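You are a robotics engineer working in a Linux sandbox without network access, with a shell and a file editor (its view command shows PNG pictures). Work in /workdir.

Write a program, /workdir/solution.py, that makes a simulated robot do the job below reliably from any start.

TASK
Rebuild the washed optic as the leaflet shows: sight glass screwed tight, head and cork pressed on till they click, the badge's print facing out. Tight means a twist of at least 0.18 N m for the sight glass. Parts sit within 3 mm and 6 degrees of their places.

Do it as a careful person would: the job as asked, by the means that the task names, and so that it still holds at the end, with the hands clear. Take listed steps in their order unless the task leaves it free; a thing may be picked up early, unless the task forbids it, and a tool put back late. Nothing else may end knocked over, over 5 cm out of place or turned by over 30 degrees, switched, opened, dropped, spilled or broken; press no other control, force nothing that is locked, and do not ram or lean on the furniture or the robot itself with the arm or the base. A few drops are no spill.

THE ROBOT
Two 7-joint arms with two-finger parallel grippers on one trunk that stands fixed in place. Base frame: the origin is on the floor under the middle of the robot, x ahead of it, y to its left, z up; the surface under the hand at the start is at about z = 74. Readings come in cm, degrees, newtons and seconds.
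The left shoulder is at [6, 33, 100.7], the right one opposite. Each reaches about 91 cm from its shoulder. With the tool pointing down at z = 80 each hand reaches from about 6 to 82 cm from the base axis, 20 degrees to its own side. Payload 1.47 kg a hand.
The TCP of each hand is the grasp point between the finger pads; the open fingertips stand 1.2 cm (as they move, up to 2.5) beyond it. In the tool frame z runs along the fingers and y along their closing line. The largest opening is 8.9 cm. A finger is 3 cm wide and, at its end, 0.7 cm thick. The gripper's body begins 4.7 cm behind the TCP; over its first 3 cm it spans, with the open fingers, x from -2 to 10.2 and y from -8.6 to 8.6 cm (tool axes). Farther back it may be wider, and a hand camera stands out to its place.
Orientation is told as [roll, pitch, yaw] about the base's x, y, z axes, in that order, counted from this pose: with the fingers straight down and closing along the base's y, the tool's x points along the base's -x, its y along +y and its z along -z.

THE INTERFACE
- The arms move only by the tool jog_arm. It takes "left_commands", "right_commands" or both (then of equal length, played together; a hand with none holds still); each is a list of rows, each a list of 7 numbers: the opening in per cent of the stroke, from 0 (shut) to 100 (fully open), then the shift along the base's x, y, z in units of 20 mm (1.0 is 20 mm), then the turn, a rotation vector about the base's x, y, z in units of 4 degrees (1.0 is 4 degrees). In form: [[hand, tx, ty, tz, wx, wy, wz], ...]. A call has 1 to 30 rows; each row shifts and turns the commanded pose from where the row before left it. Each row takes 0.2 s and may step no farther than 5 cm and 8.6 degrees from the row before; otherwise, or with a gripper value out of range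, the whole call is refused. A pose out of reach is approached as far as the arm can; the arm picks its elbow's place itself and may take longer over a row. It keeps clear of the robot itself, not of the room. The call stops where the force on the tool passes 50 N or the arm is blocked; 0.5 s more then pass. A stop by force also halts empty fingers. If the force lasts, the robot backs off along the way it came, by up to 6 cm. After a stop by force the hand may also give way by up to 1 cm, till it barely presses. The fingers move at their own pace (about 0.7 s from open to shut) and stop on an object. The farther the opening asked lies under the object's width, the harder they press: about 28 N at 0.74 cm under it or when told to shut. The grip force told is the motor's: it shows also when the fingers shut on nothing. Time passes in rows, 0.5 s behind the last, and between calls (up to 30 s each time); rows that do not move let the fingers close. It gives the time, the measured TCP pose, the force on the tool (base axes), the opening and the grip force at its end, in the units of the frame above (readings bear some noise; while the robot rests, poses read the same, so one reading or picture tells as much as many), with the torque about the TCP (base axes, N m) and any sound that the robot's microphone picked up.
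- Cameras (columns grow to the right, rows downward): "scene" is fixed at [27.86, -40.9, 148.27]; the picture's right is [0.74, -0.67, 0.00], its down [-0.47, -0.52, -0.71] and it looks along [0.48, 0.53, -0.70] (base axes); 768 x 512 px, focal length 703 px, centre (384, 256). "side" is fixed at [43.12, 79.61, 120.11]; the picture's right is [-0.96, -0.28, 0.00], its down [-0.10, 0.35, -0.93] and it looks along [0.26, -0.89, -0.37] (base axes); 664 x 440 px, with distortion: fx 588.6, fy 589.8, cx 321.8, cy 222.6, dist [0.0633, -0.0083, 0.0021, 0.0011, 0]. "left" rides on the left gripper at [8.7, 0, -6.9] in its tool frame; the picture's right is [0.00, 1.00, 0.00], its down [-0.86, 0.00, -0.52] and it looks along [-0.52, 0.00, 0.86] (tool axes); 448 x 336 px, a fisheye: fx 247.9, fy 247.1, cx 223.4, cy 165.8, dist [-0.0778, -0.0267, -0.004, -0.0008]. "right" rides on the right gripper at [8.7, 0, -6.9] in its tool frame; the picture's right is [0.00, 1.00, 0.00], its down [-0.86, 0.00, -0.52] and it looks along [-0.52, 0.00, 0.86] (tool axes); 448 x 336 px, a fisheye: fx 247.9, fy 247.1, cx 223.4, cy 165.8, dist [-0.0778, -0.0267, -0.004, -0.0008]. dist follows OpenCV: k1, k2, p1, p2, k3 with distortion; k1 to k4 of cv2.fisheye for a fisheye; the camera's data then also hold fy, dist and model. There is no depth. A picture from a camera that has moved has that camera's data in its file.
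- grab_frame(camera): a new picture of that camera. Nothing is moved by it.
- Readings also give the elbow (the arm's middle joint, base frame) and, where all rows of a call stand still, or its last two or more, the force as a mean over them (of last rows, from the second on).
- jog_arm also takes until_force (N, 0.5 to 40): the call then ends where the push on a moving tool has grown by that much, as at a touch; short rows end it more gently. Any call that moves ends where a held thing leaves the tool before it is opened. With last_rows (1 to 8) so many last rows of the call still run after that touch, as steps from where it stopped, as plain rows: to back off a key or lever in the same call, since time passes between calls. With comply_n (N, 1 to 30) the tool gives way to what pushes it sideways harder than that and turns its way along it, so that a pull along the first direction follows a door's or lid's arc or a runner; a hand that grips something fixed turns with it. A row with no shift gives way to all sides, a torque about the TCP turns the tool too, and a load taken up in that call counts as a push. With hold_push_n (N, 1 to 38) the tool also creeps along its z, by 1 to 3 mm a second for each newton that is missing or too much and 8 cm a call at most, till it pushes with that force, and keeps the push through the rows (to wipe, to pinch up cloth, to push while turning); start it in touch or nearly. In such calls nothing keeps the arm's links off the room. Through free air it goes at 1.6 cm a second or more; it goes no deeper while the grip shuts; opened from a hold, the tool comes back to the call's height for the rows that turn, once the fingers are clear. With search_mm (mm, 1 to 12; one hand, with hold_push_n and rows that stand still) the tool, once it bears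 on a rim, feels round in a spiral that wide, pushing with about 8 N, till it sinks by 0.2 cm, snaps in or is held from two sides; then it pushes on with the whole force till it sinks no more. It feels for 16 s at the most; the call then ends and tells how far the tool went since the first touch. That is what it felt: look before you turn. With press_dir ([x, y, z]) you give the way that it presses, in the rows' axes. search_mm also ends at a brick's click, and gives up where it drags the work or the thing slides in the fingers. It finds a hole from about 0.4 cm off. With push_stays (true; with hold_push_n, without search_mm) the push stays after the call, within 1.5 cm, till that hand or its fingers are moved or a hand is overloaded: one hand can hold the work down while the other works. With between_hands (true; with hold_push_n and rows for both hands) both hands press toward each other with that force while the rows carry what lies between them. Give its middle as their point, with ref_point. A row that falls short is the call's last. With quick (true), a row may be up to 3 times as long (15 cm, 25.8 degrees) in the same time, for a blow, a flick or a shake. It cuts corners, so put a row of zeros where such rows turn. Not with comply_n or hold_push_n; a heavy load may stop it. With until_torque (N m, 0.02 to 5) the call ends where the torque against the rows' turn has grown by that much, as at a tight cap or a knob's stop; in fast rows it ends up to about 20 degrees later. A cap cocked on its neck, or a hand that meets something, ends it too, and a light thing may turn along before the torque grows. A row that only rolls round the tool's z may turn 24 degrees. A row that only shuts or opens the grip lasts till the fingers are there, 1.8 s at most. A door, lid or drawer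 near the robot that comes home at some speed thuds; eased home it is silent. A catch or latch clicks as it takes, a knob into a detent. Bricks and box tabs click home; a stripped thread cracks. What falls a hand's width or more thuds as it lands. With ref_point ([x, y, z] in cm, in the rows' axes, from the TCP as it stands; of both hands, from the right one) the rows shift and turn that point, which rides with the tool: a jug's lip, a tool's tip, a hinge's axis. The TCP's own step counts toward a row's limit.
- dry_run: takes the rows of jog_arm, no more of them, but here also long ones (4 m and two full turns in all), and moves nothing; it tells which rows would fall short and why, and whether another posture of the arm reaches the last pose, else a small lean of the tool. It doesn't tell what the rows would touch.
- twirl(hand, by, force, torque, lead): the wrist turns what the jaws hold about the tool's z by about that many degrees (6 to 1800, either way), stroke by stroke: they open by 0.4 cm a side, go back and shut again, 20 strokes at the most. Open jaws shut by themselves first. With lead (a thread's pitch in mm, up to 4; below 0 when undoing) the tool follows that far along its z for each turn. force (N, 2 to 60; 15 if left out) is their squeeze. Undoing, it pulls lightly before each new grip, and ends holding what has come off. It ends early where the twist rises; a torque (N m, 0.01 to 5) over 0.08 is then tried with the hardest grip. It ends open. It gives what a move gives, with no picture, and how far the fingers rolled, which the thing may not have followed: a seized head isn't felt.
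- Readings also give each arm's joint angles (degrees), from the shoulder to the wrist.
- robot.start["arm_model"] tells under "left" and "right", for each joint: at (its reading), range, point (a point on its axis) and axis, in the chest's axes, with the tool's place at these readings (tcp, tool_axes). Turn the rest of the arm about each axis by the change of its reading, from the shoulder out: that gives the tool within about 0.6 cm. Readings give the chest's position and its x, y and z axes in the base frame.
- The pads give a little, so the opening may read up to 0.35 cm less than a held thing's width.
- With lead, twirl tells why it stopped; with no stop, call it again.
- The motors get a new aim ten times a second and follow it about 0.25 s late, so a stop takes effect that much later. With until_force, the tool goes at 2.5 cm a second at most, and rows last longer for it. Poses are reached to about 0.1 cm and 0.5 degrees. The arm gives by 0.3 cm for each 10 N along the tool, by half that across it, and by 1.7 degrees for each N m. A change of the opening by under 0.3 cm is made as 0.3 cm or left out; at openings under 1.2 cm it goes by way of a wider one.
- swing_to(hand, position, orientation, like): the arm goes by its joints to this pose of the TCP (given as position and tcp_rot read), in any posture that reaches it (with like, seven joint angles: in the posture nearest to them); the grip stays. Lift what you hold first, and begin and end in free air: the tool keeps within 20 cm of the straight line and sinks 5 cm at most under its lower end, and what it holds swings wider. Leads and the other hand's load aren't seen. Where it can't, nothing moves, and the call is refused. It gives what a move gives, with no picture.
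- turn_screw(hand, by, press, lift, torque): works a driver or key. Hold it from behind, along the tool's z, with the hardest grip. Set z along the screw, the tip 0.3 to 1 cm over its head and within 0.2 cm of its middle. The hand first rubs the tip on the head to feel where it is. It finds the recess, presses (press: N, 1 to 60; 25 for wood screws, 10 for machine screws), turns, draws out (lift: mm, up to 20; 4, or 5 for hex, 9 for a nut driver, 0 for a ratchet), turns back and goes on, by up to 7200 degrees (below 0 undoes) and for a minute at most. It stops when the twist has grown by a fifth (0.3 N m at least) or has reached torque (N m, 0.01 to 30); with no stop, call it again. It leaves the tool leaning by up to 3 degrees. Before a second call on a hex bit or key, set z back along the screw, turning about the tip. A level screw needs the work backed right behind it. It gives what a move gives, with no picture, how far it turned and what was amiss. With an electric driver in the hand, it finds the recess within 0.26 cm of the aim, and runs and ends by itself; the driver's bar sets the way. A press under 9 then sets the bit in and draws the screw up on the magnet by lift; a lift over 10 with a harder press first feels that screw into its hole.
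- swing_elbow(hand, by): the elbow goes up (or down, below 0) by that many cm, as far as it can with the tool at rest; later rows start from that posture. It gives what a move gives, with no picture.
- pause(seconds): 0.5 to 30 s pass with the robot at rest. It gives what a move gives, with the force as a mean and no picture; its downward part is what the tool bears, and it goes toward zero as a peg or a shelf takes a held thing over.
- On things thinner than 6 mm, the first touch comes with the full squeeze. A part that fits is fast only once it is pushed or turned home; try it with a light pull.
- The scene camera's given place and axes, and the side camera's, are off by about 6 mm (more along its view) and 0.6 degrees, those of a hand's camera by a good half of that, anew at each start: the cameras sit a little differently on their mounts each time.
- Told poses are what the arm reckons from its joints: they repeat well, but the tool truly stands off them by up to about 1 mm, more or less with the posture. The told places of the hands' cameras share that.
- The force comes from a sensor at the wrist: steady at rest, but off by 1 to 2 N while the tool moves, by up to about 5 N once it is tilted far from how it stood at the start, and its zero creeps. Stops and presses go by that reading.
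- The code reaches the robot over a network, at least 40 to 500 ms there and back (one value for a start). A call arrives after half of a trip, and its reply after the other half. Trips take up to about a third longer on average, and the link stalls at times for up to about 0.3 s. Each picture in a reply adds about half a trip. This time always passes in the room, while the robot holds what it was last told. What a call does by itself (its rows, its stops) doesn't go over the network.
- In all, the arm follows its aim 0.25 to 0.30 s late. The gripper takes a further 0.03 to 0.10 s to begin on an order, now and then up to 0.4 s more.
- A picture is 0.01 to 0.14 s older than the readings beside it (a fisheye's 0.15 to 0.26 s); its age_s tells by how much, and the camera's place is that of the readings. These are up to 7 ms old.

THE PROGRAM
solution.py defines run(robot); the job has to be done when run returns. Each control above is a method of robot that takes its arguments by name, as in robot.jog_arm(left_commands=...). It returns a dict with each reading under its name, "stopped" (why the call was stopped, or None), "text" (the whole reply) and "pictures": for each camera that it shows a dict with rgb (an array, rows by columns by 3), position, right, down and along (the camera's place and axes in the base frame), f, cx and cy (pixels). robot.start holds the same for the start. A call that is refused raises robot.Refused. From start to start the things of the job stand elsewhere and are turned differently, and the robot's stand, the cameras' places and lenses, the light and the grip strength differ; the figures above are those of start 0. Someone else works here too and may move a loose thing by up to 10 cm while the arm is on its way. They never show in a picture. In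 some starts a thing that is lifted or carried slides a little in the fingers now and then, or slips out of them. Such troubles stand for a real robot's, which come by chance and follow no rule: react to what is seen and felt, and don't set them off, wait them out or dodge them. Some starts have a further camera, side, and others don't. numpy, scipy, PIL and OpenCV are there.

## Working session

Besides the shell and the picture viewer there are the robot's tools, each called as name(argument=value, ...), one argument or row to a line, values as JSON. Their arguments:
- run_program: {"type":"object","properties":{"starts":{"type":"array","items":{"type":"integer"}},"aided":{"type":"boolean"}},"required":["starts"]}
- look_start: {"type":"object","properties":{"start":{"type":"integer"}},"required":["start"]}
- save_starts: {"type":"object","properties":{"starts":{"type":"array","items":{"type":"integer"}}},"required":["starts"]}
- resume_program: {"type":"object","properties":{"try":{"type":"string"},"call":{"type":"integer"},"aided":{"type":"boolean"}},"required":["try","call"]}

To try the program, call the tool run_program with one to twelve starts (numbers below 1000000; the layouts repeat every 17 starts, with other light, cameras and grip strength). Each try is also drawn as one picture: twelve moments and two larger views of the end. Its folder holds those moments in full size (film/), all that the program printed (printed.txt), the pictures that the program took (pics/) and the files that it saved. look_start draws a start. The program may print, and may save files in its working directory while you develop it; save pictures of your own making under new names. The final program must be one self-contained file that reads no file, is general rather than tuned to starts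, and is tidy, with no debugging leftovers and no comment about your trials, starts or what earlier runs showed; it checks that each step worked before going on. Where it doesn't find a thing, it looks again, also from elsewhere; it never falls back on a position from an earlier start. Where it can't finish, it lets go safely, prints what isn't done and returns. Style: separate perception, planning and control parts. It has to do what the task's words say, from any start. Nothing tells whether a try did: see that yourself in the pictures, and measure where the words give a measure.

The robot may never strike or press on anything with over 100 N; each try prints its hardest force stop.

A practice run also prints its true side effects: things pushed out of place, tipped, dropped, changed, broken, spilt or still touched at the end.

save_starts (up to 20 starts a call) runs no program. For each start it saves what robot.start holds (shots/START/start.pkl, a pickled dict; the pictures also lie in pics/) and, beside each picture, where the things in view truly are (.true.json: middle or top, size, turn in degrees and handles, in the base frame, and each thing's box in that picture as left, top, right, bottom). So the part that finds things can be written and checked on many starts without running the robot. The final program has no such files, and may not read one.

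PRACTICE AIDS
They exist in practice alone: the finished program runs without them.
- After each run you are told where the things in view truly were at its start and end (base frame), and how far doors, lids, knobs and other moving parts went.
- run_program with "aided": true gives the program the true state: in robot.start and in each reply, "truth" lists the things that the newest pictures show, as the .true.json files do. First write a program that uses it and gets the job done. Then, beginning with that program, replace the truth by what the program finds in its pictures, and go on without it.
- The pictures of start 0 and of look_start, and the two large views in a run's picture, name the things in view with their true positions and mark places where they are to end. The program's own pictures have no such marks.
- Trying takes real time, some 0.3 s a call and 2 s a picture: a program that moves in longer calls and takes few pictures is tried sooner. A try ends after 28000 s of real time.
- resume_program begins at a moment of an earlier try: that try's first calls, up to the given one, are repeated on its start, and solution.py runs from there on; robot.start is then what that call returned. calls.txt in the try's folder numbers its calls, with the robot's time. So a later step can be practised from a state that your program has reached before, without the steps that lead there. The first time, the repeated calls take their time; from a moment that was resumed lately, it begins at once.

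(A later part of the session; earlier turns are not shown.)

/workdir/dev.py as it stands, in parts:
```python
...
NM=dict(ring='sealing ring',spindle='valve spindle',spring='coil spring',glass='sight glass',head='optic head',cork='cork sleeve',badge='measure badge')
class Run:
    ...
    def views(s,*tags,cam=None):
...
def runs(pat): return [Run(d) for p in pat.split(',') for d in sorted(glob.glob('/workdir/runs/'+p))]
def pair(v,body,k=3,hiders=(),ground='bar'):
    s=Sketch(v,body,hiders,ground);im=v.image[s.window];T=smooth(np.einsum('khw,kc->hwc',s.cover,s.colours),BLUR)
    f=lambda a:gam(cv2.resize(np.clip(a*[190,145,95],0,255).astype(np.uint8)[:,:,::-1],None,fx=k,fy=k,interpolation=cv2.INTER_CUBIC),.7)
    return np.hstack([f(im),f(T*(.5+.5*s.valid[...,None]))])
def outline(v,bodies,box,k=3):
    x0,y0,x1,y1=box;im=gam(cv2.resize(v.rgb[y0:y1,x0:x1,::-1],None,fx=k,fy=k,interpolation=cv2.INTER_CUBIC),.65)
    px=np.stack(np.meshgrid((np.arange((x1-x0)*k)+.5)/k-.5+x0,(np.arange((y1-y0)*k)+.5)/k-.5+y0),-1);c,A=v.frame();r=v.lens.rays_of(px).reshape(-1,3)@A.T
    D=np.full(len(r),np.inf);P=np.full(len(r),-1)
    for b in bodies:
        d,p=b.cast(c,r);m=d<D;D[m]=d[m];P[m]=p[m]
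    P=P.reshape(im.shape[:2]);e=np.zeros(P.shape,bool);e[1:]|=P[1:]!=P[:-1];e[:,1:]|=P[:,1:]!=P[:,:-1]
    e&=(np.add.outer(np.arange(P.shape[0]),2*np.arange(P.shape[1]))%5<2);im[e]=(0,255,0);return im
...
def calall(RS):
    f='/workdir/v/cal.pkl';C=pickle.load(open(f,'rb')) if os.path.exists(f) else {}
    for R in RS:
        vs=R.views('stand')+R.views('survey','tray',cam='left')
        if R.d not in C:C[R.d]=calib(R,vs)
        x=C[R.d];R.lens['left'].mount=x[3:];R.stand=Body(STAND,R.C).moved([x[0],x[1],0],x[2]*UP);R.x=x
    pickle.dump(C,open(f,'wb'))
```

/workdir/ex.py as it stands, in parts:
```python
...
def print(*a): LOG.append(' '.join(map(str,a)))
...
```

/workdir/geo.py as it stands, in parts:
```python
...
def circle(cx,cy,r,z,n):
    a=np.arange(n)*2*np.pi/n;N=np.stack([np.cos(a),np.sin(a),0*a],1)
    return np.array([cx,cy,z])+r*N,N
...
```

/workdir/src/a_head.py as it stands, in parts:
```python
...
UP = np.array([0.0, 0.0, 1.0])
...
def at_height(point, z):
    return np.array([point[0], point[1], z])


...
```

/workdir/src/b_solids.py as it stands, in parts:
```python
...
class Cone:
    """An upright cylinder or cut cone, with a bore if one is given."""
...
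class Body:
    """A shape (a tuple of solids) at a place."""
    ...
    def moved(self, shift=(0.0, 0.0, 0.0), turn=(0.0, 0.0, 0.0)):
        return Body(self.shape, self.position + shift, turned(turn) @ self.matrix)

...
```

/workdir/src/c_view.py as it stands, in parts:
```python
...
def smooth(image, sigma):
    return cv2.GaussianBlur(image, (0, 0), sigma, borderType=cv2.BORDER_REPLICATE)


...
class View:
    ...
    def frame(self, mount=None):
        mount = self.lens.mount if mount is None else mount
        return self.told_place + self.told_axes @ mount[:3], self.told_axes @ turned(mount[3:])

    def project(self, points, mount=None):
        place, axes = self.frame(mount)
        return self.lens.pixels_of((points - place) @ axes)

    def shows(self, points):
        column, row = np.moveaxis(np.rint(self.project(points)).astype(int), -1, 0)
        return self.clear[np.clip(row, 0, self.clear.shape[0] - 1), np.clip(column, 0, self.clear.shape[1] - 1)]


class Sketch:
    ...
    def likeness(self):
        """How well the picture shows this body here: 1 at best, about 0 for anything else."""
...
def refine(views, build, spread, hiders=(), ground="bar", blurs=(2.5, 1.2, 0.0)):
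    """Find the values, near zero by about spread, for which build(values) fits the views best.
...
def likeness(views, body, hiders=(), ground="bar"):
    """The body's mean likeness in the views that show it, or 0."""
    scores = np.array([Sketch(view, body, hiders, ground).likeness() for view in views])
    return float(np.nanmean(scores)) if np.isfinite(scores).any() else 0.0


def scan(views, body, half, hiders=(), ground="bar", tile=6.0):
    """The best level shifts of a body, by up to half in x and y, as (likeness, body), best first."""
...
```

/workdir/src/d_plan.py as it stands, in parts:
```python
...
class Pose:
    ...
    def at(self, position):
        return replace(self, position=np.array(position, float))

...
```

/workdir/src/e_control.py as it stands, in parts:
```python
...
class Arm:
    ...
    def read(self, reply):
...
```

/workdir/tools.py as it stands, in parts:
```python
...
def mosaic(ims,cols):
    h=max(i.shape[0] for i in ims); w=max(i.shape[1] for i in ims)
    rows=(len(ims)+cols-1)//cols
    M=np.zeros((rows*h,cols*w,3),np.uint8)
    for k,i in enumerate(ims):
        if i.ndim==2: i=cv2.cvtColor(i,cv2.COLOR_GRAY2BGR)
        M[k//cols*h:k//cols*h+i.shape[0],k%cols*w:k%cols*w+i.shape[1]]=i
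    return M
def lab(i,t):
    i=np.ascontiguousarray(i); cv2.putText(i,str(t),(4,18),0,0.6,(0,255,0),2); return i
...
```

```bash
cd /workdir; cat > src/b_shapes.py <<'E'


# Colours as shares of the red, green and blue of the bare bar top.
PAINTS = {
    "bar": (1.0, 1.0, 1.0), "hole": (0.05, 0.05, 0.05), "finger": (0.2, 0.2, 0.22),
    "board": (1.0, 0.93, 0.85), "board side": (0.54, 0.42, 0.26), "shaded board": (0.8, 0.74, 0.68),
    "green": (0.35, 0.47, 0.59), "green side": (0.16, 0.2, 0.17),
    "grey": (0.33, 0.38, 0.51), "grey side": (0.24, 0.22, 0.18),
    "steel": (0.95, 1.12, 1.5), "steel side": (0.55, 0.55, 0.55), "coil": (0.62, 0.7, 0.88),
    "white": (1.03, 1.25, 1.68), "white side": (0.72, 0.74, 0.84),
    "red": (0.85, 0.39, 0.43), "red side": (0.42, 0.15, 0.09),
    "cork": (1.19, 1.12, 1.0), "cork side": (0.75, 0.62, 0.43), "bore": (0.36, 0.27, 0.13),
    "veiled": (0.52, 0.52, 0.6), "pane": (0.86, 0.9, 1.0), "lip": (0.35, 0.35, 0.38),
    "print": (0.6, 0.57, 0.33),
}
PAINT_NUMBER = {name: number for number, name in enumerate(PAINTS)}
COLOURS = np.array(list(PAINTS.values()), np.float32)

# The stand, about the axis of its cup, with the badge's slot towards -x.
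RIM, FLOOR, SLOT_X, SLOT_TOP, SLOT_FLOOR = 8.5, 7.5, -4.62, 7.2, 6.0
STAND = (
    Box((-4.0, 6.5), (-5.0, 5.0), (0.0, 0.65), "green side", "green"),
    *(rod(0.33, 0.65, 0.8, "steel", at=at) for at in product((-3.05, 5.5), (-4.02, 4.02))),
    Box((4.3, 5.4), (-1.0, 1.0), (0.65, 7.0), "green side", "green"),
    Box((2.2, 4.3), (-1.0, 1.0), (6.0, 7.0), "green side", "green"),
    rod(2.4, 6.0, FLOOR, "grey side", "grey", bore=0.43),
    rod(0.6, 6.0, 6.2, "hole"),
    rod(2.4, FLOOR, RIM, "grey side", "grey", bore=1.91),
    Box((-4.05, -2.2), (-0.56, 0.56), (5.6, 6.1), "grey side", "grey"),
    Box((-5.2, -4.05), (-2.25, 2.25), (5.6, SLOT_TOP), "grey side", "grey"),
    Box((SLOT_X - 0.21, SLOT_X + 0.21), (-1.9, 1.9), (SLOT_TOP, SLOT_TOP + 0.01), "hole", "hole"),
)

# The tray, about the post that the ring lies on.
TRAY_TOP, POST_TOP, POST_RADIUS = 2.2, 3.0, 1.53
TRAY = (
    Box((-2.82, 8.36), (-8.33, 2.83), (0.0, TRAY_TOP), "board side", "board"),
    rod(POST_RADIUS, TRAY_TOP, POST_TOP, "board side", "board"),
    *(rod(0.3, TRAY_TOP, TRAY_TOP + 0.15, "steel", at=at) for at in ((-2.2, 2.1), (7.65, -7.7))),
)

# The parts, each about the middle of its foot. The badge's print faces -x.
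RING = (rod(1.8, 0.0, 0.5, "red side", "red", bore=1.35, inside="red side"),)
SPINDLE = (rod(0.3, 0.0, 7.6, "steel side", "steel"), rod(0.8, 3.2, 3.7, "white side", "white"))
SPRING = (rod(0.6, 0.0, 3.0, "coil"),)
GLASS = (rod(1.78, 0.0, 0.55, "grey side", bore=1.58, inside="grey side"),
         rod(2.0, 0.55, 1.27, "grey side", "veiled", bore=1.58, inside="grey side"),
         rod(1.8, 4.19, 4.2, "pane", bore=1.52, inside="pane"))
HEAD = (rod(2.17, 0.0, 1.2, "grey side", "grey"), Cone((2.17, 0.6), (1.2, 1.85), "grey", "grey"),
        rod(0.57, 1.85, 4.37, "steel side", "steel"))
CORK = (Cone((1.1, 0.94), (0.0, 2.4), "cork side", "cork", bore=0.6, inside="bore"),)
BADGE = (Box((-0.15, -0.14), (-1.8, 1.8), (0.0, 3.4), "print", "grey side"),
         Box((-0.14, 0.15), (-1.8, 1.8), (0.0, 3.4), "grey side", "grey side"))

# Of a tasting glass only the lip shows well.
TASTER = (rod(2.5, 6.9, 7.0, "lip", bore=2.3, inside="lip"),)

STROKE = 8.9


def fingertip(width):
    """How far the fingertips stand beyond the TCP at this opening."""
    return float(np.interp(width, (0.0, 2.0, 4.0, 6.0, 7.5, STROKE), (2.46, 2.52, 2.42, 2.12, 1.75, 1.23)))


def gripper(width):
    """The fingers, their links, the gripper's body and its camera, in the tool frame."""
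    tip, half = fingertip(width), width / 2
    fingers = ((1.5, 0.0, 0.7, 0.0, 2.3), (1.6, 0.1, 1.6, 2.3, 4.2), (1.8, 0.1, 3.7, 4.2, 7.2))
    return (*(Box((-wide, wide), (sign * (half + inner), sign * (half + outer)),
                  (tip - back, tip - front), "finger", "finger")
              for wide, inner, outer, front, back in fingers for sign in (-1, 1)),
            Box((-2.0, 2.0), (-max(6.0, half + 4.2), max(6.0, half + 4.2)), (-7.7, -4.7), "finger", "finger"),
            Box((-4.0, 4.0), (-6.0, 6.0), (-22.0, -7.7), "finger", "finger"))
E
cat > t2.py <<'E'
from dev import *
RS=runs('013_start0,014_start17,014_start1,014_start6,016_start*')
mid=np.array([63,0,74.])
def shifted(shape,o):
    return tuple(replace(s,at=(s.at[0]+o[0],s.at[1]+o[1]),heights=tuple(np.add(s.heights,o[2]))) if isinstance(s,Cone) else replace(s,x=tuple(np.add(s.x,o[0])),y=tuple(np.add(s.y,o[1])),heights=tuple(np.add(s.heights,o[2]))) for s in shape)
FULL=TRAY+shifted(RING,(0,0,3))+shifted(SPRING,(0,-5.8,2.2))+shifted(SPINDLE,(5.8,-5.8,.5))+shifted(BADGE,(5.8,-.2,.5))
for R in RS:
    vs=R.views('survey');print(R.start)
    for n,sh,true in (('stand',STAND,R.C),('tray',FULL,R.post))+tuple((n,sh,at_height(R.T[NM[n]]['centre'],74)) for n,sh in(('glass',GLASS),('head',HEAD),('cork',CORK)))+(('taster',TASTER,R.C+[0,-28.5,0]),):
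        t=time.time();c=scan(vs,Body(sh,mid),(24,36),tile=8);
        print('  ',n,f'{time.time()-t:.1f}s',[(round(s,2),(b.position-true)[:2].round(1).tolist()) for s,b in c[:4]])
E
time python t2.py
```

```text
0
   stand 4.9s [(0.7, [-0.5, 0.0]), (0.41, [26.2, -12.0]), (0.41, [25.8, -4.2]), (0.4, [26.1, -13.8])]
   tray 5.3s [(0.54, [-0.4, -0.4]), (0.34, [-5.7, -57.2]), (0.26, [-5.8, -62.9]), (0.22, [3.6, -0.7])]
   glass 2.8s [(0.62, [-0.4, 0.1]), (0.58, [8.1, 20.2]), (0.46, [15.0, 16.1]), (0.42, [-0.1, -25.9])]
   head 2.6s [(0.69, [-8.2, -20.2]), (0.61, [-0.1, 0.0]), (0.5, [7.2, -4.6]), (0.45, [-7.6, -37.8])]
   cork 2.3s [(0.75, [-0.8, -0.3]), (0.4, [-9.1, 23.7]), (0.39, [-14.1, -32.4]), (0.37, [-19.6, 23.2])]
   taster 2.4s [(0.27, [-3.8, 0.0]), (0.25, [13.8, 0.0]), (0.17, [11.0, 19.5]), (0.17, [11.5, 13.2])]
17
   stand 5.0s [(0.68, [-0.1, -0.1]), (0.42, [26.7, -12.0]), (0.41, [26.8, -13.9]), (0.4, [29.2, -29.5])]
   tray 5.2s [(0.51, [-0.1, 0.2]), (0.34, [-5.5, -57.4]), (0.28, [-5.8, -62.9]), (0.25, [-0.7, -57.2])]
   glass 2.7s [(0.64, [-0.1, -0.2]), (0.54, [7.8, 20.2]), (0.47, [16.2, 15.8]), (0.44, [0.3, -25.9])]
   head 2.6s [(0.7, [-8.0, -20.4]), (0.58, [-0.5, -0.1]), (0.52, [8.2, -4.6]), (0.49, [17.2, 20.1])]
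   cork 2.3s [(0.75, [0.2, -0.3]), (0.4, [-14.1, -32.3]), (0.38, [-9.3, 23.4]), (0.37, [-19.3, 23.2])]
   taster 2.4s [(0.22, [13.5, 0.0]), (0.19, [-3.6, -0.1]), (0.16, [7.5, 9.2]), (0.15, [11.7, 19.7])]
1
   stand 4.8s [(0.79, [0.0, 0.1]), (0.43, [23.5, -7.6]), (0.4, [22.3, 0.7]), (0.38, [24.2, -17.0])]
   tray 5.1s [(0.59, [0.0, 0.1]), (0.38, [-5.7, -56.9]), (0.32, [11.3, 18.6]), (0.28, [3.5, -0.0])]
   glass 2.7s [(0.68, [0.1, 0.2]), (0.62, [20.2, 4.2]), (0.46, [13.2, -35.5]), (0.39, [37.8, -37.2])]
   head 2.6s [(0.66, [0.3, 0.2]), (0.61, [-19.8, -4.0]), (0.49, [-6.9, -40.0]), (0.42, [17.5, -9.9])]
   cork 2.2s [(0.78, [0.1, 0.0]), (0.38, [12.8, 27.9]), (0.38, [2.4, 28.4]), (0.37, [-1.4, -19.8])]
   taster 2.4s [(0.23, [14.1, -0.1]), (0.2, [-3.5, -0.1]), (0.18, [9.2, 38.8]), (0.16, [9.2, 35.6])]
6
   stand 4.9s [(0.68, [0.0, -0.1]), (0.42, [29.2, -29.8]), (0.39, [24.3, -16.9]), (0.38, [25.2, -7.5])]
   tray 5.2s [(0.45, [0.0, 0.1]), (0.27, [-5.1, -57.5]), (0.22, [-6.1, -63.2]), (0.22, [9.6, -17.2])]
   glass 2.7s [(0.65, [0.0, 0.3]), (0.6, [26.6, 17.0]), (0.42, [15.2, -41.2]), (0.4, [39.0, -49.0])]
   head 2.6s [(0.68, [0.2, 0.2]), (0.54, [-26.4, -16.4]), (0.45, [-10.8, -58.3]), (0.41, [14.0, -3.2])]
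   cork 2.3s [(0.64, [0.4, -0.0]), (0.38, [-14.6, 28.3]), (0.35, [-9.7, -28.4]), (0.33, [-0.5, -20.4])]
   taster 2.5s [(0.15, [-3.9, -0.3]), (0.13, [19.2, 51.9]), (0.13, [13.5, -0.4]), (0.13, [5.1, -0.3])]
2
   stand 4.9s [(0.71, [-0.1, 0.2]), (0.42, [23.6, -17.8]), (0.41, [31.7, -29.6]), (0.39, [19.5, -0.5])]
   tray 5.3s [(0.49, [0.1, 0.3]), (0.33, [3.4, 0.1]), (0.29, [-4.6, -55.8]), (0.29, [-6.4, -55.7])]
   glass 2.6s [(0.57, [-0.0, 0.2]), (0.48, [11.8, -8.8]), (0.45, [13.9, -32.2]), (0.4, [13.5, 25.0])]
   head 2.6s [(0.68, [-0.3, 0.3]), (0.58, [-12.0, 9.5]), (0.49, [1.6, -23.2]), (0.42, [23.0, 5.3])]
   cork 2.1s [(0.53, [-0.1, 0.2]), (0.43, [6.8, 27.3]), (0.4, [26.0, 15.8]), (0.39, [2.6, -27.9])]
   taster 2.4s [(0.3, [5.0, 0.2]), (0.2, [8.3, 17.2]), (0.18, [-3.7, 0.1]), (0.18, [8.3, 10.6])]
3
   stand 4.9s [(0.68, [-0.0, 0.1]), (0.38, [24.2, -29.0]), (0.36, [24.2, -18.2]), (0.36, [24.2, -19.4])]
   tray 5.1s [(0.69, [-0.5, -0.0]), (0.37, [-6.0, -56.4]), (0.29, [10.6, -0.2]), (0.28, [3.9, 0.1])]
   glass 2.5s [(0.69, [-0.1, -0.1]), (0.55, [17.2, 3.7]), (0.48, [10.6, -29.3]), (0.41, [6.6, -9.5])]
   head 2.4s [(0.69, [-17.8, -3.7]), (0.62, [-0.4, -0.1]), (0.43, [-16.6, -33.4]), (0.42, [-7.1, -33.4])]
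   cork 2.1s [(0.73, [-0.2, -0.1]), (0.37, [4.6, -12.1]), (0.37, [-1.0, 36.1]), (0.36, [-4.5, -11.9])]
   taster 2.2s [(0.3, [-3.6, 0.4]), (0.25, [5.0, 0.2]), (0.21, [16.6, 55.3]), (0.19, [8.7, 38.5])]
4
   stand 4.4s [(0.72, [-0.6, 0.3]), (0.39, [29.2, -30.0]), (0.39, [26.4, -29.8]), (0.36, [24.3, -13.8])]
   tray 4.6s [(0.5, [-0.6, 0.1]), (0.28, [11.3, 18.2]), (0.26, [-0.6, -2.9]), (0.25, [13.4, 18.5])]
   glass 2.4s [(0.68, [-0.4, 0.3]), (0.58, [11.5, 32.0]), (0.43, [24.8, 36.8]), (0.41, [24.2, 14.7])]
   head 2.4s [(0.69, [-0.5, 0.1]), (0.64, [-12.6, -31.7]), (0.47, [21.0, -7.1]), (0.37, [12.3, -16.4])]
   cork 2.0s [(0.71, [-1.0, 0.3]), (0.4, [-5.5, -35.6]), (0.38, [-22.4, -35.9]), (0.38, [5.4, -29.0])]
   taster 2.2s [(0.14, [9.2, 35.9]), (0.14, [-3.9, 0.0]), (0.14, [9.3, 40.7]), (0.14, [7.0, 70.7])]
7
   stand 4.4s [(0.8, [0.0, 0.2]), (0.45, [26.4, -7.4]), (0.4, [25.8, -15.1]), (0.39, [26.8, -16.6])]
   tray 4.5s [(0.65, [0.2, -0.0]), (0.41, [-5.7, -56.3]), (0.33, [11.3, 18.4]), (0.31, [3.6, -0.0])]
   glass 2.3s [(0.82, [0.0, 0.0]), (0.65, [-10.8, -7.3]), (0.47, [-11.2, -32.5]), (0.43, [2.8, 34.5])]
   head 2.2s [(0.81, [10.8, 7.5]), (0.8, [0.2, 0.2]), (0.49, [23.9, 29.0]), (0.48, [-0.6, -25.2])]
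   cork 1.9s [(0.81, [0.1, 0.3]), (0.45, [3.9, 41.6]), (0.39, [-6.3, 41.6]), (0.39, [-0.8, -14.1])]
   taster 2.0s [(0.2, [-3.5, 0.2]), (0.19, [14.0, 0.4]), (0.17, [21.3, 52.6]), (0.16, [9.5, 38.9])]
8
   stand 4.4s [(0.71, [-0.4, -0.2]), (0.43, [23.2, -12.8]), (0.39, [26.4, -27.7]), (0.37, [23.0, -10.9])]
   tray 4.7s [(0.47, [-0.4, -0.0]), (0.25, [3.8, 0.1]), (0.23, [10.3, 27.7]), (0.22, [10.0, 18.1])]
   glass 2.4s [(0.63, [-0.8, -0.1]), (0.51, [-0.8, -10.4]), (0.41, [-8.2, 12.5]), (0.4, [6.2, 31.0])]
   head 2.3s [(0.6, [-0.8, -0.2]), (0.58, [-0.8, 10.0]), (0.41, [11.1, 26.2]), (0.4, [11.1, 24.4])]
   cork 1.9s [(0.56, [-0.6, -0.1]), (0.36, [9.9, 42.2]), (0.34, [3.9, 2.1]), (0.34, [39.0, 12.8])]
   taster 2.2s [(0.19, [11.5, 69.8]), (0.18, [8.2, 17.2]), (0.18, [8.3, 10.3]), (0.17, [24.2, 8.6])]
9
   stand 4.5s [(0.75, [0.1, -0.3]), (0.4, [26.6, -24.6]), (0.38, [23.8, -24.6]), (0.37, [23.1, -15.3])]
   tray 4.9s [(0.48, [0.3, -0.1]), (0.31, [4.1, -0.7]), (0.31, [11.3, 17.6]), (0.28, [0.2, 2.1])]
   glass 2.6s [(0.61, [2.9, -7.3]), (0.54, [-0.1, -0.4]), (0.42, [-4.0, 32.4]), (0.42, [10.4, 42.6])]
   head 2.5s [(0.69, [0.0, -0.7]), (0.62, [-2.7, 6.2]), (0.43, [-6.9, -17.5]), (0.41, [-5.5, -17.5])]
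   cork 2.2s [(0.63, [-0.1, -0.3]), (0.43, [7.8, 35.1]), (0.43, [13.5, 34.5]), (0.41, [18.0, 34.8])]
   taster 2.3s [(0.21, [9.0, 38.1]), (0.16, [8.8, 35.8]), (0.14, [9.2, 30.0]), (0.14, [5.1, -0.3])]
real	3m15.662s
user	3m10.960s
sys	0m2.547s
```

```bash
cd /workdir; cat > t2.py <<'E'
from dev import *
RS=runs('013_start0,014_start17,014_start1,014_start6,016_start*');calall(RS)
ims=[]
for R in RS[::2]+RS[7:8]:
    vs=R.views('survey')
    for v in (vs[0],vs[1],vs[4]):
        u=v.project(R.C+[2,-28.5,5]).astype(int);x0,y0=np.clip(u-[45,55],0,350)
        ims.append(outline(v,[],(x0,y0,x0+90,y0+110),2))
for R in RS[::2]+RS[7:8]:
    vs=R.views('survey')
    for n,sh in(('glass',GLASS),('head',HEAD)):
        c=at_height(R.T[NM[n]]['centre'],74);v=max(vs[2:],key=lambda v:v.shows(c)*1000-np.linalg.norm(v.project(c)-[224,130]))
        ims.append(pair(v,Body(sh,c),3))
cv2.imwrite('v/a.png',mosaic(ims,6))
E
time python t2.py
```

```text
real	0m4.361s
user	0m3.596s
sys	0m0.859s
```

View /workdir/v/a.png

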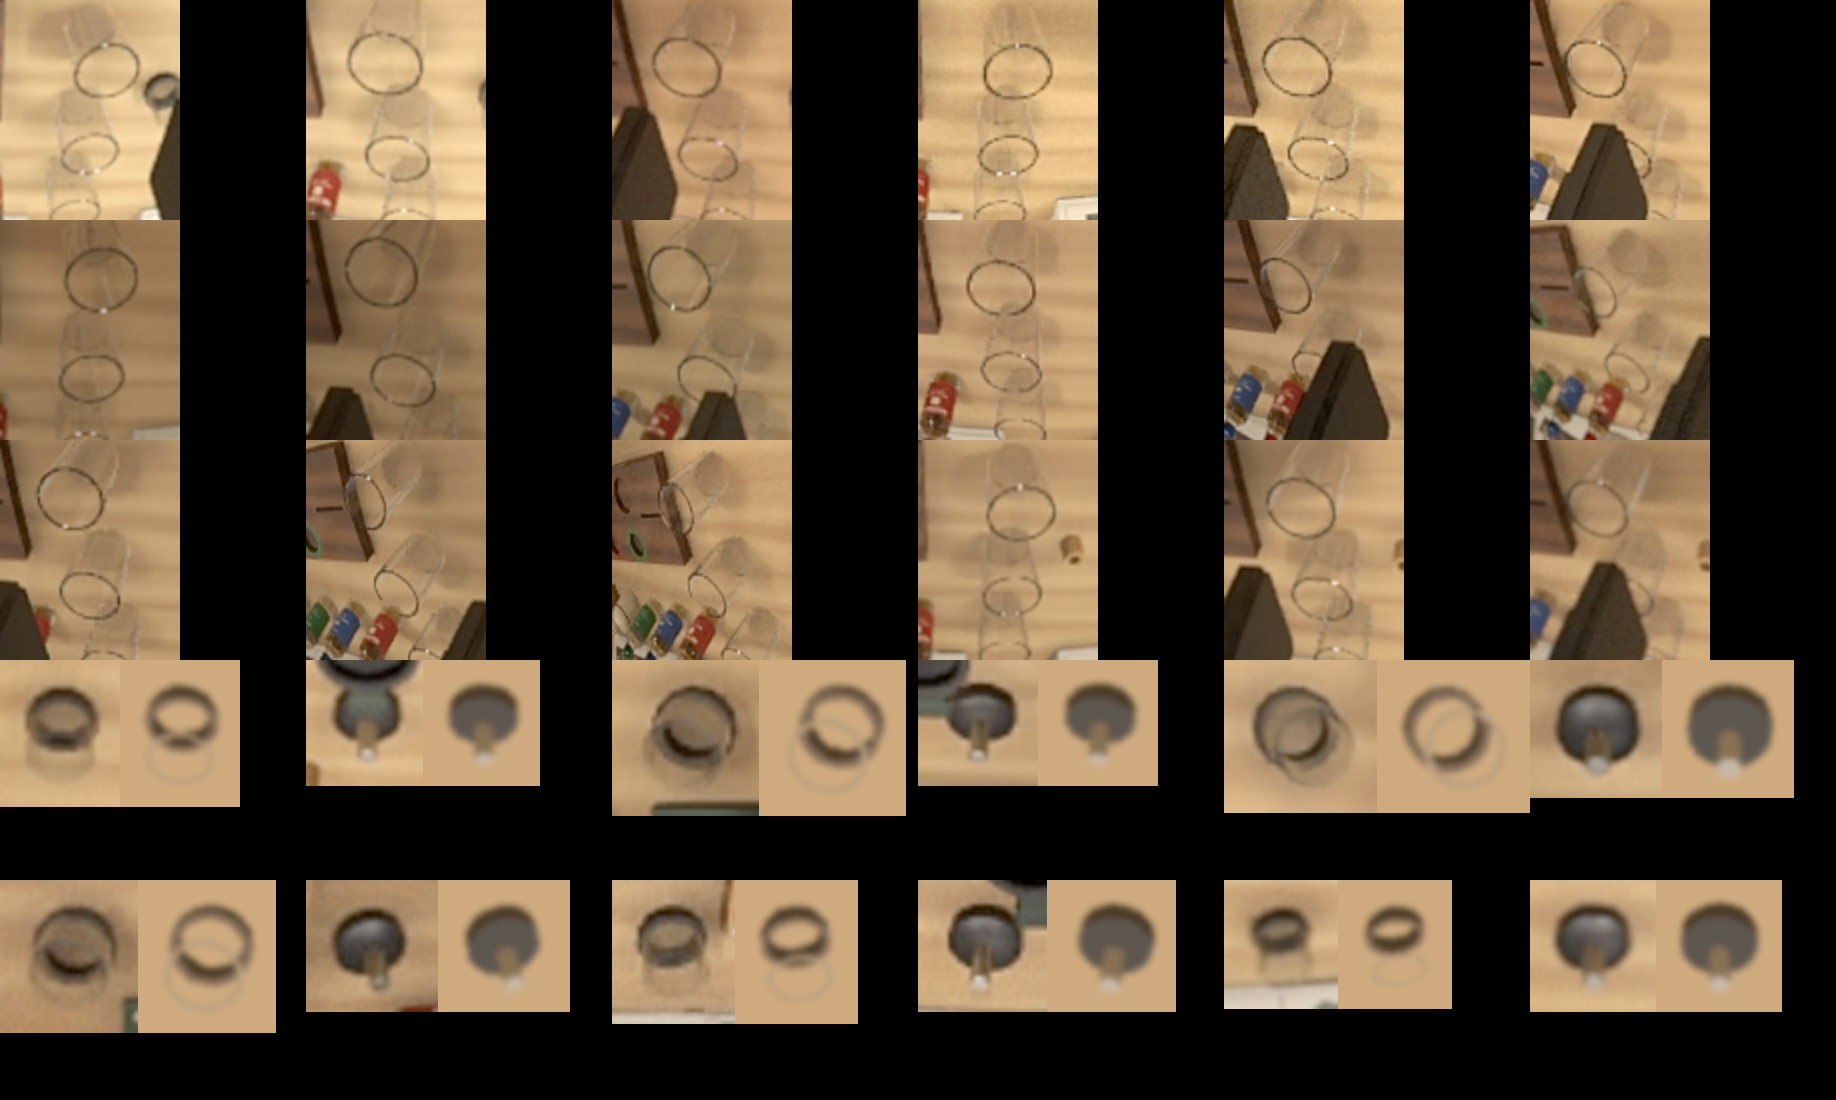

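```bash
cd /workdir; python - <<'E'
s=open('src/b_shapes.py').read()
s=s.replace('''    "veiled": (0.52, 0.52, 0.6), "pane": (0.86, 0.9, 1.0), "lip": (0.35, 0.35, 0.38),
    "print": (0.6, 0.57, 0.33),''','''    "veiled": (0.52, 0.52, 0.6), "pane": (0.82, 0.85, 0.92), "dimmed": (0.74, 0.74, 0.78),
    "shaded grey": (0.24, 0.26, 0.32), "print": (0.6, 0.57, 0.33),''')
s=s.replace('''GLASS = (rod(1.78, 0.0, 0.55, "grey side", bore=1.58, inside="grey side"),
         rod(2.0, 0.55, 1.27, "grey side", "veiled", bore=1.58, inside="grey side"),
         rod(1.8, 4.19, 4.2, "pane", bore=1.52, inside="pane"))
HEAD = (rod(2.17, 0.0, 1.2, "grey side", "grey"), Cone((2.17, 0.6), (1.2, 1.85), "grey", "grey"),
        rod(0.57, 1.85, 4.37, "steel side", "steel"))''','''GLASS = (rod(1.58, 0.0, 0.01, "dimmed"),
         rod(1.78, 0.0, 0.55, "grey side", bore=1.58, inside="grey side"),
         rod(2.0, 0.55, 1.27, "grey side", "veiled", bore=1.58, inside="grey side"),
         rod(1.8, 4.19, 4.2, "pane", bore=1.52, inside="pane"))
HEAD = (rod(2.17, 0.0, 1.1, "grey side"), Cone((2.17, 1.65), (1.1, 1.5), "shaded grey", "grey"),
        Cone((1.65, 0.57), (1.5, 1.85), "grey", "grey"), rod(0.57, 1.85, 4.37, "steel side", "steel"))''')
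s=s.replace('''# Of a tasting glass only the lip shows well.
TASTER = (rod(2.5, 6.9, 7.0, "lip", bore=2.3, inside="lip"),)''','''TASTER_RADIUS, TASTER_HEIGHT = 2.45, 7.0''')
open('src/b_shapes.py','w').write(s)
E
cat > t3.py <<'E'
from dev import *
RS=runs('013_start0,014_start17,014_start1,014_start6,016_start*');calall(RS)
def sample(view,layer,points):
    px=view.project(points).astype(np.float32)
    return cv2.remap(layer.astype(np.float32),px[...,0],px[...,1],cv2.INTER_LINEAR,borderValue=0)
def grid(cell,z):
    return np.stack(np.meshgrid(np.arange(30,95,cell),np.arange(-45,50,cell),[z],indexing='ij'),-1)[:,:,0]
ims=[]
for R in RS:
    vr=R.views('survey',cam='right');st=Body(STAND,R.stand.position,R.stand.matrix)
    vr[0].lens.mount=refine(vr,lambda x:(st,x),[.35,.35,.35,.4,.4,.4])
    vs=R.views('survey')
    t=time.time()
    P=grid(.15,81);k=np.hypot(*np.mgrid[-22:23,-22:23])*.15
    ring=lambda r:(lambda a:(a/a.sum()).astype(np.float32))(np.abs(k-r)<.13)
    num=0;den=.5
    for v in vs:
        g=v.tones.mean(2);line=np.clip(cv2.morphologyEx(g,cv2.MORPH_BLACKHAT,np.ones((5,5)))/.1,0,1)*v.clear
        a=sample(v,line,P);c=sample(v,v.clear,P)
        f=lambda a,r:cv2.filter2D(a,-1,ring(r))
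        num=num+f(a,2.45)-np.maximum(f(a,1.7),f(a,3.1));den=den+f(c,2.45)
    sc=num/den
    pk=np.argwhere((sc==ndimage.maximum_filter(sc,25))&(sc>.08));pk=sorted(pk,key=lambda p:-sc[tuple(p)])
    print(R.start,[(round(float(sc[tuple(p)]),2),(P[tuple(p)]-R.C)[:2].round(1).tolist()) for p in pk[:6]])
    # carving
    allv=vs+R.views('stand','tray')
    H=np.full(grid(.5,0).shape[:2],30.)
    for v in allv:
        im=smooth(v.image,1.);l=np.log(im+.02)
        bare=(np.abs(l[...,2]-l[...,0])<.22)&(np.abs(l[...,1]-l[...,0])<.1)&(im.mean(2)>.5)&v.clear
        v.bare=ndimage.binary_erosion(bare,iterations=2)
    for z in np.arange(29,-1,-1.):
        P=grid(.5,74+z)
        for v in allv: H[sample(v,v.bare,P)>.5]=z
    im=cv2.applyColorMap((H*8).astype(np.uint8),cv2.COLORMAP_JET)[::-1,::-1];im=cv2.resize(im,None,fx=2,fy=2,interpolation=cv2.INTER_NEAREST)
    for n in('glass','head','cork'):
        c=R.T[NM[n]]['centre'];cv2.circle(im,(int((50-c[1])*4)-1,int((95-c[0])*4)-1),2,(255,255,255),-1)
    ims.append(lab(im,R.start))
    for n,sh in(('glass',GLASS),('head',HEAD),('cork',CORK)):
        print('    ',n,[round(likeness(vs,Body(sh,at_height(R.T[NM[m]]['centre'],74)),[R.stand]),2) for m in('glass','head','cork')],end='')
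    print()
ims+=[cv2.resize(np.where(v.bare[...,None],v.rgb[...,::-1]//2+np.uint8([0,100,0]),v.rgb[...,::-1]),None,fx=.84,fy=.77) for v in allv[:5]]
cv2.imwrite('v/a.png',mosaic(ims,5))
E
time python t3.py
```

```text
0 [(0.58, [-3.6, -28.6]), (0.52, [5.2, -28.7]), (0.43, [14.1, -28.7]), (0.18, [26.7, 17.8]), (0.18, [23.1, 34.6]), (0.17, [28.2, 22.0])]
     glass [0.77, 0.76, 0.48]     head [0.7, 0.9, 0.29]     cork [0.1, -0.03, 0.89]
17 [(0.54, [5.4, -28.7]), (0.5, [-3.5, -28.7]), (0.49, [14.2, -28.7]), (0.21, [22.6, 34.4]), (0.18, [22.3, 40.6]), (0.16, [22.3, -48.7])]
     glass [0.78, 0.62, 0.44]     head [0.72, 0.86, 0.24]     cork [0.17, -0.05, 0.83]
1 [(0.43, [-3.5, -28.7]), (0.4, [14.4, -28.8]), (0.37, [5.4, -28.7]), (0.26, [22.3, 34.5]), (0.18, [20.1, 34.0]), (0.17, [22.3, 38.1])]
     glass [0.79, 0.69, 0.26]     head [0.6, 0.85, 0.23]     cork [0.0, -0.05, 0.82]
6 [(0.53, [-3.5, -28.7]), (0.51, [5.4, -28.7]), (0.47, [14.1, -28.7]), (0.24, [22.5, 34.4]), (0.17, [21.9, -48.5]), (0.15, [26.4, 14.3])]
     glass [0.85, 0.65, 0.42]     head [0.66, 0.78, 0.38]     cork [-0.02, 0.09, 0.75]
2 [(0.55, [5.4, -28.7]), (0.44, [14.3, -28.7]), (0.41, [-3.4, -28.7]), (0.21, [33.3, -30.6]), (0.17, [23.3, -48.0]), (0.16, [33.6, -25.1])]
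     glass [0.83, 0.57, 0.11]     head [0.58, 0.81, 0.1]     cork [-0.14, -0.1, 0.7]
3 [(0.42, [-3.5, -28.5]), (0.32, [14.3, -28.7]), (0.27, [5.3, -28.7]), (0.22, [22.0, -48.0]), (0.21, [24.2, 12.1]), (0.18, [25.0, 21.0])]
     glass [0.78, 0.68, 0.37]     head [0.73, 0.87, 0.32]     cork [0.09, 0.05, 0.83]
4 [(0.45, [-3.6, -28.7]), (0.4, [5.4, -28.7]), (0.34, [14.1, -28.7]), (0.2, [25.8, 50.0]), (0.18, [24.6, 2.9]), (0.17, [32.5, -22.4])]
     glass [0.82, 0.66, 0.4]     head [0.63, 0.77, 0.37]     cork [0.05, -0.02, 0.7]
7 [(0.48, [5.4, -28.8]), (0.47, [-3.6, -28.7]), (0.43, [14.2, -28.8]), (0.2, [22.5, 34.6]), (0.18, [26.2, -6.5]), (0.18, [22.9, 39.4])]
     glass [0.92, 0.62, 0.34]     head [0.85, 0.81, 0.28]     cork [0.3, -0.14, 0.86]
8 [(0.43, [5.4, -28.7]), (0.4, [14.3, -28.7]), (0.31, [-3.3, -28.8]), (0.21, [28.2, 50.7]), (0.17, [33.5, -30.6]), (0.15, [12.2, 61.9])]
     glass [0.84, 0.61, 0.13]     head [0.75, 0.82, 0.23]     cork [0.09, -0.07, 0.74]
9 [(0.48, [-3.5, -28.8]), (0.37, [5.4, -28.6]), (0.35, [14.4, -28.8]), (0.24, [19.8, -43.0]), (0.19, [22.8, 51.9]), (0.18, [-0.2, 51.9])]
     glass [0.78, 0.79, 0.28]     head [0.75, 0.86, 0.3]     cork [0.3, 0.09, 0.85]
real	0m20.532s
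user	0m19.689s
sys	0m1.106s
```

View /workdir/v/a.png

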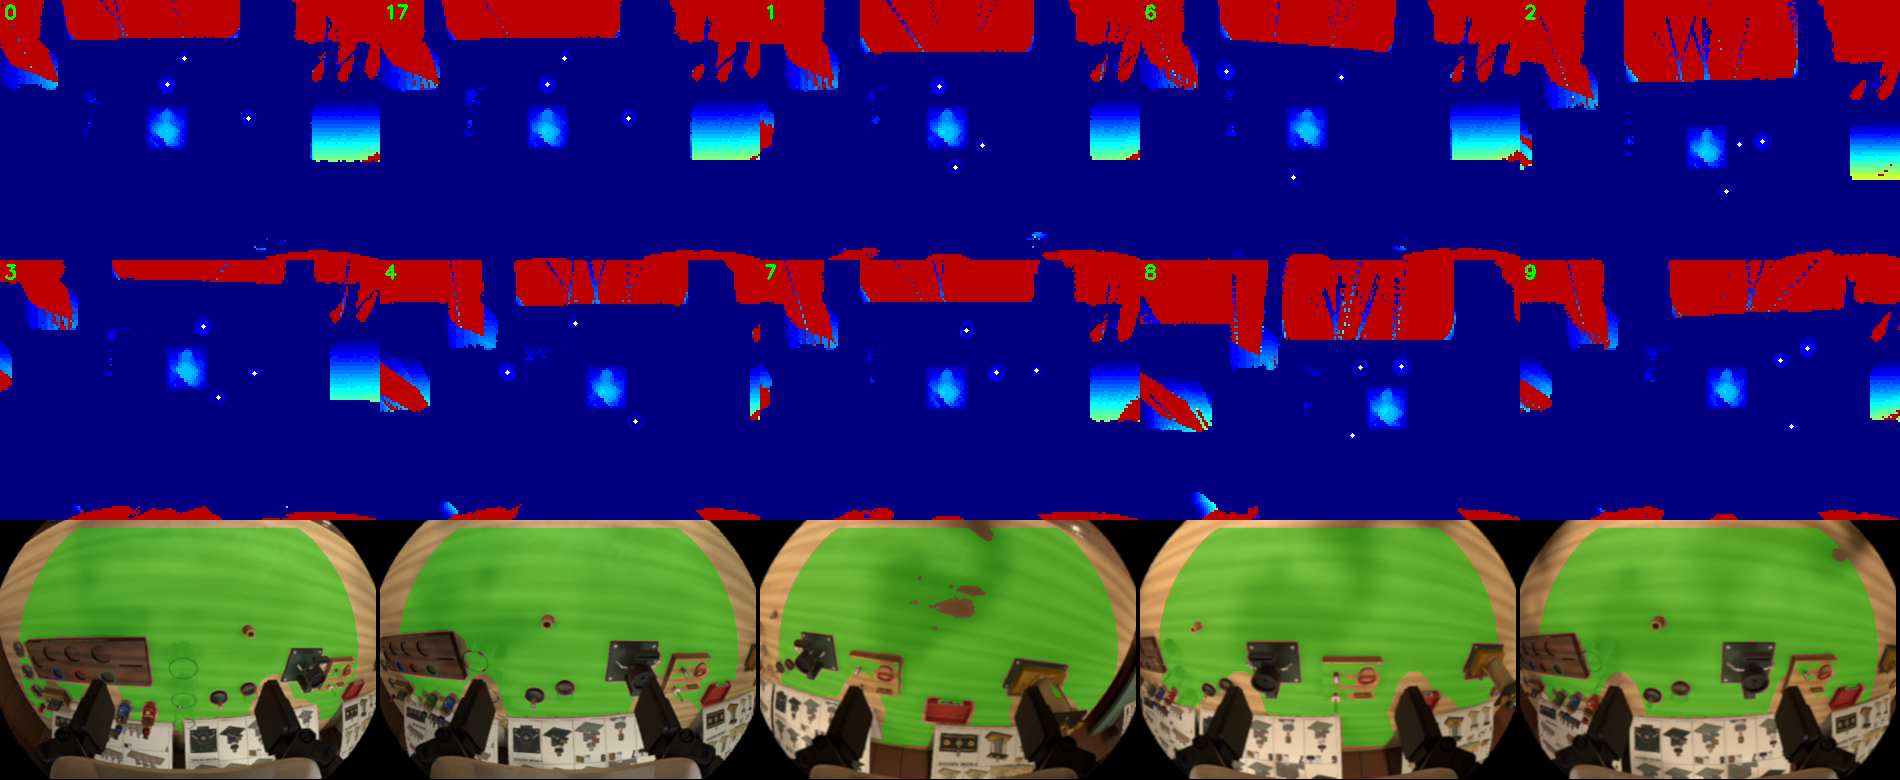

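```bash
cd /workdir; cat > t4.py <<'E'
from dev import *
RS=runs('013_start0,014_start17,014_start1,014_start6,016_start*');calall(RS)
SH=dict(ring=(RING,.25),spindle=(SPINDLE,3.8),spring=(SPRING,1.5),badge=(BADGE,1.7),glass=(GLASS,2.1),head=(HEAD,2.2),cork=(CORK,1.2))
rng=np.random.default_rng(0)
def loc(vs,b,hid,gr):
    x=refine(vs,lambda x:(b.moved([x[0],x[1],0]),None),[.5,.5],hid,gr,blurs=(1.5,0));b=b.moved([x[0],x[1],0]);return likeness(vs,b,hid,gr),b
for R in RS:
    vr=R.views('survey',cam='right');vr[0].lens.mount=refine(vr,lambda x:(R.stand,x),[.35,.35,.35,.4,.4,.4])
    tray=Body(TRAY,R.post);print('start',R.start,'stand err',(R.stand.position-R.C)[:2])
    for n in ('spindle','spring','badge','glass','head','cork'):
        sh,h=SH[n];o=''
        for v in R.views(n+'_pre',n+'_low',n+'_around'):
            c=np.array(v.truth[NM[n]]['centre'])-h*UP;hid=[R.stand,tray];gr='shaded board' if n in('spindle','spring','badge') else 'bar'
            b=Body(sh,c+[.2,-.2,0]);s,b=loc([v],b,hid,gr);o+=f' {v.cam[0]}{v.tag.split("_")[1][0]} {s:.2f}[{(b.position-c)[0]:.2f},{(b.position-c)[1]:.2f}]'
            if n in('glass','head') and 'pre' in v.tag:
                s2,_=loc([v],replace(b,shape=SH['head' if n=='glass' else 'glass'][0]),hid,gr);o+=f'(rival {s2:.2f})'
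        print('  ',n,o)
E
time python t4.py
```

```text
start 0 stand err [0.01 0.05]
   spindle  lp 0.84[-0.01,0.10] la 0.47[0.07,0.03]
   spring  lp 0.05[0.65,-0.44] la 0.03[-0.04,0.05]
   badge  lp 0.79[-0.03,-0.03] la 0.30[0.22,0.01]
   glass  rp 0.54[0.01,0.01](rival 0.52) ra 0.44[0.01,-0.10] lp 0.57[0.10,-0.18](rival 0.17) la 0.37[0.25,-0.26]
   head  lp 0.85[-0.01,0.03](rival 0.38) la 0.35[0.17,-0.11] lp 0.74[0.01,-0.04](rival 0.46) la 0.44[0.12,-0.06]
   cork  lp 0.84[0.10,0.08] la 0.63[0.09,0.07] lp 0.86[-0.03,0.06] la 0.44[0.20,-0.19]
start 17 stand err [ 0.06 -0.13]
   spindle  lp 0.82[0.20,-0.04] la 0.22[0.18,-0.02]
   spring  lp 0.15[0.13,-0.02] la 0.01[0.11,-0.34]
   badge  lp 0.73[0.12,-0.02] la 0.52[0.36,-0.10]
   glass  rp 0.82[-0.05,-0.15](rival 0.22) ra 0.44[0.17,-0.18] lp 0.80[0.09,-0.04](rival 0.23) la 0.63[-0.00,-0.04]
   head  lp 0.76[-0.01,-0.13](rival 0.45) la 0.49[-0.05,-0.11] lp 0.75[0.07,-0.14](rival 0.43) la 0.56[0.22,-0.07]
   cork  lp 0.82[0.02,-0.05] la 0.48[-0.01,-0.10] lp 0.84[-0.02,-0.01] la 0.58[0.12,-0.14]
start 1 stand err [ 0.02 -0.02]
   spindle  lp 0.79[0.03,-0.02] la 0.30[0.17,-0.02]
   spring  lp 0.13[0.02,0.01] la 0.01[0.48,-0.02]
   badge  lp 0.70[-0.02,0.02] la 0.54[0.14,-0.02]
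   glass  lp 0.67[0.03,-0.03](rival 0.29) la 0.19[0.10,0.03]
   head  lp 0.80[-0.03,-0.01](rival 0.36) la 0.54[0.10,-0.06] lp 0.66[0.10,0.03](rival 0.39) la 0.65[0.11,0.01]
   cork  lp 0.87[-0.01,0.01] la 0.38[0.09,0.08]
start 6 stand err [-0.    0.01]
   spindle  lp 0.83[-0.02,0.06] la 0.36[0.08,0.08]
   spring  lp 0.11[0.30,0.07] la 0.02[0.09,-0.11]
   badge  lp 0.71[0.01,0.08] la 0.32[0.34,-0.02]
   glass  lp 0.74[-0.01,-0.02](rival 0.25) la 0.54[0.05,-0.05]
   head  lp 0.63[0.02,0.02](rival 0.46) la 0.40[0.13,0.02]
   cork  rp 0.60[0.04,0.03] ra 0.19[0.18,-0.23] lp 0.85[-0.02,0.07] la 0.41[0.26,-0.17]
start 2 stand err [-0.01  0.08]
   spindle  lp 0.82[0.05,0.04] ll 0.75[0.06,0.15] la 0.41[0.04,0.11]
   spring  lp 0.10[0.32,-0.33] ll 0.14[-0.03,0.12] la 0.01[0.10,-0.17]
   badge  lp 0.67[-0.16,0.05] ll 0.60[-0.01,0.11] la 0.55[0.18,0.05]
   glass  lp 0.87[0.03,0.08](rival 0.34) ll 0.65[-0.01,0.00] la 0.09[0.13,-0.06]
   head  lp 0.51[0.19,-0.18](rival 0.47) ll 0.53[0.15,-0.20] la 0.36[0.02,0.03]
   cork  lp 0.90[0.05,0.04] ll 0.83[0.01,0.06] la 0.34[0.01,0.07]
start 3 stand err [-0.04  0.05]
   spindle  lp 0.78[-0.04,0.02] ll 0.78[0.02,0.06] la 0.24[0.08,0.05]
   spring  lp 0.14[0.05,0.05] ll 0.09[0.05,0.05] la 0.01[0.19,0.06]
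   badge  lp 0.66[-0.06,0.06] ll 0.58[-0.03,0.07] la 0.32[0.30,-0.15]
   glass  lp 0.68[0.01,-0.02](rival 0.37) ll 0.58[-0.05,-0.01] la 0.36[-0.04,-0.01]
   head  rp 0.78[-0.18,-0.05](rival 0.31) rl 0.53[-0.09,-0.04] ra 0.31[0.00,-0.15] lp 0.72[0.02,0.02](rival 0.39) ll 0.69[0.09,-0.00] la 0.51[0.12,-0.06]
   cork  rp 0.88[-0.06,0.05] rl 0.87[0.04,0.04] ra 0.54[0.09,-0.12] lp 0.86[0.05,-0.04] ll 0.71[0.09,-0.08] la 0.49[0.11,-0.10]
start 4 stand err [0.02 0.05]
   spindle  lp 0.85[-0.04,0.13] ll 0.74[-0.14,0.14] la 0.26[0.21,0.16]
   spring  lp 0.10[0.57,-0.18] ll 0.06[0.09,0.13] la 0.02[0.18,0.07]
   badge  lp 0.78[-0.24,0.12] ll 0.57[0.02,0.03] la 0.53[0.15,-0.00]
   glass  lp 0.76[0.04,0.10](rival 0.34) ll 0.59[-0.00,0.03] la 0.34[-0.03,0.04]
   head  lp 0.62[0.12,0.06](rival 0.30) ll 0.55[0.00,0.05] la 0.36[0.03,0.01]
   cork  lp 0.79[-0.06,-0.01] ll 0.76[-0.08,0.01] la 0.49[-0.05,0.05] lp 0.80[-0.06,0.04] ll 0.59[0.22,-0.16] la 0.50[0.25,-0.21]
start 7 stand err [-0.04  0.05]
   spindle  lp 0.86[-0.05,0.16] ll 0.86[-0.01,0.07] la 0.37[0.15,0.09]
   spring  lp 0.24[0.22,-0.06] ll 0.13[0.28,0.09] la 0.09[0.05,0.01]
   badge  lp 0.69[-0.02,0.06] ll 0.66[0.00,0.06] la 0.28[0.31,-0.04]
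   glass  rp 0.81[-0.02,0.03](rival 0.33) rl 0.69[-0.05,-0.03] ra 0.61[0.02,-0.14] lp 0.74[0.05,-0.07](rival 0.26) ll 0.72[0.11,-0.06] la 0.59[0.15,-0.19]
   head  rp 0.69[-0.05,-0.09](rival 0.30) rl 0.63[0.04,-0.04] ra 0.49[0.14,-0.06] lp 0.74[0.03,0.07](rival 0.41) ll 0.67[0.09,0.04] la 0.54[0.13,0.06]
   cork  rp 0.89[-0.06,0.12] rl 0.69[0.01,0.02] ra 0.34[0.03,-0.19] lp 0.91[0.07,0.08] ll 0.64[0.23,-0.15] la 0.46[0.26,-0.19]
start 8 stand err [-0.04 -0.02]
   spindle  lp 0.82[-0.03,0.08] ll 0.79[-0.03,-0.01] la 0.32[0.18,-0.03]
   spring  lp 0.16[0.34,-0.00] ll 0.06[0.12,0.02] la 0.02[0.08,-0.03]
   badge 
   glass  rp 0.84[0.13,-0.20](rival 0.32) rl 0.77[0.24,-0.34] ra 0.60[0.17,-0.37] lp 0.52[-0.04,-0.08](rival 0.20) ll 0.64[0.10,-0.11] la 0.49[0.20,-0.14]
   head  rp 0.76[-0.08,-0.19](rival 0.44) rl 0.62[0.21,-0.17] ra 0.38[0.35,-0.23]
   cork 
start 9 stand err [-0.01  0.03]
   spindle  lp 0.88[0.05,0.08] ll 0.87[-0.02,0.04] la 0.37[0.05,0.03]
   spring  lp 0.27[0.15,0.02] ll 0.08[0.04,0.05] la 0.04[0.21,0.02]
   badge  lp 0.72[0.00,0.04] ll 0.67[-0.01,0.05] la 0.34[0.27,0.01]
   glass  rp 0.87[0.05,-0.06](rival 0.34) rl 0.77[0.08,-0.12] ra 0.53[0.15,-0.18] lp 0.58[0.10,-0.15](rival 0.21) ll 0.68[0.15,-0.16] la 0.54[0.16,-0.19]
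   head  rp 0.70[0.06,-0.10](rival 0.36) rl 0.61[0.10,-0.16] ra 0.36[0.17,-0.25] lp 0.68[-0.03,-0.01](rival 0.38) ll 0.64[0.10,-0.02] la 0.68[0.11,-0.03]
   cork  lp 0.92[-0.11,0.07] ll 0.84[-0.07,0.02] la 0.58[0.11,-0.17]
real	0m40.074s
user	0m36.707s
sys	0m1.933s
```

```bash
cd /workdir; cat > t2.py <<'E'
from dev import *
RS=runs('013_start0,014_start17,014_start1,014_start6,016_start*');calall(RS)
SH=dict(ring=(RING,.25),spindle=(SPINDLE,3.8),spring=(SPRING,1.5),badge=(BADGE,1.7),glass=(GLASS,2.1),head=(HEAD,2.2),cork=(CORK,1.2))
ims=[]
def add(R,n,tag,sh=True):
    for v in R.views(tag,cam='left')[-1:]:
        c=np.array(v.truth[NM[n]]['centre']);b=Body(SH[n][0],c-SH[n][1]*UP);u=v.project(c).astype(int);x0,y0=np.clip(u-[40,45],0,300)
        ims.append(lab(outline(v,[b] if sh else [],(x0,y0,x0+80,y0+90),3),f'{R.start} {tag}'))
for R in RS[4:8]:
    add(R,'spring','spring_pre',0);add(R,'spring','spring_low')
for R in RS[4:8]:
    add(R,'spring','spring_done',0);add(R,'spring','spring_lift',0)
for R in (RS[6],RS[9]):
    for n in('spindle','badge','cork','head'):add(R,n,n+'_around')
add(RS[4],'head','head_pre');add(RS[4],'head','head_low');add(RS[6],'cork','cork_low');add(RS[6],'badge','badge_pre');add(RS[0],'glass','glass_pre');add(RS[9],'glass','glass_pre');add(RS[9],'glass','glass_low');add(RS[7],'cork','cork_low')
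cv2.imwrite('v/a.png',mosaic(ims,8))
E
time python t2.py
```

```text
real	0m5.031s
user	0m5.489s
sys	0m0.610s
```

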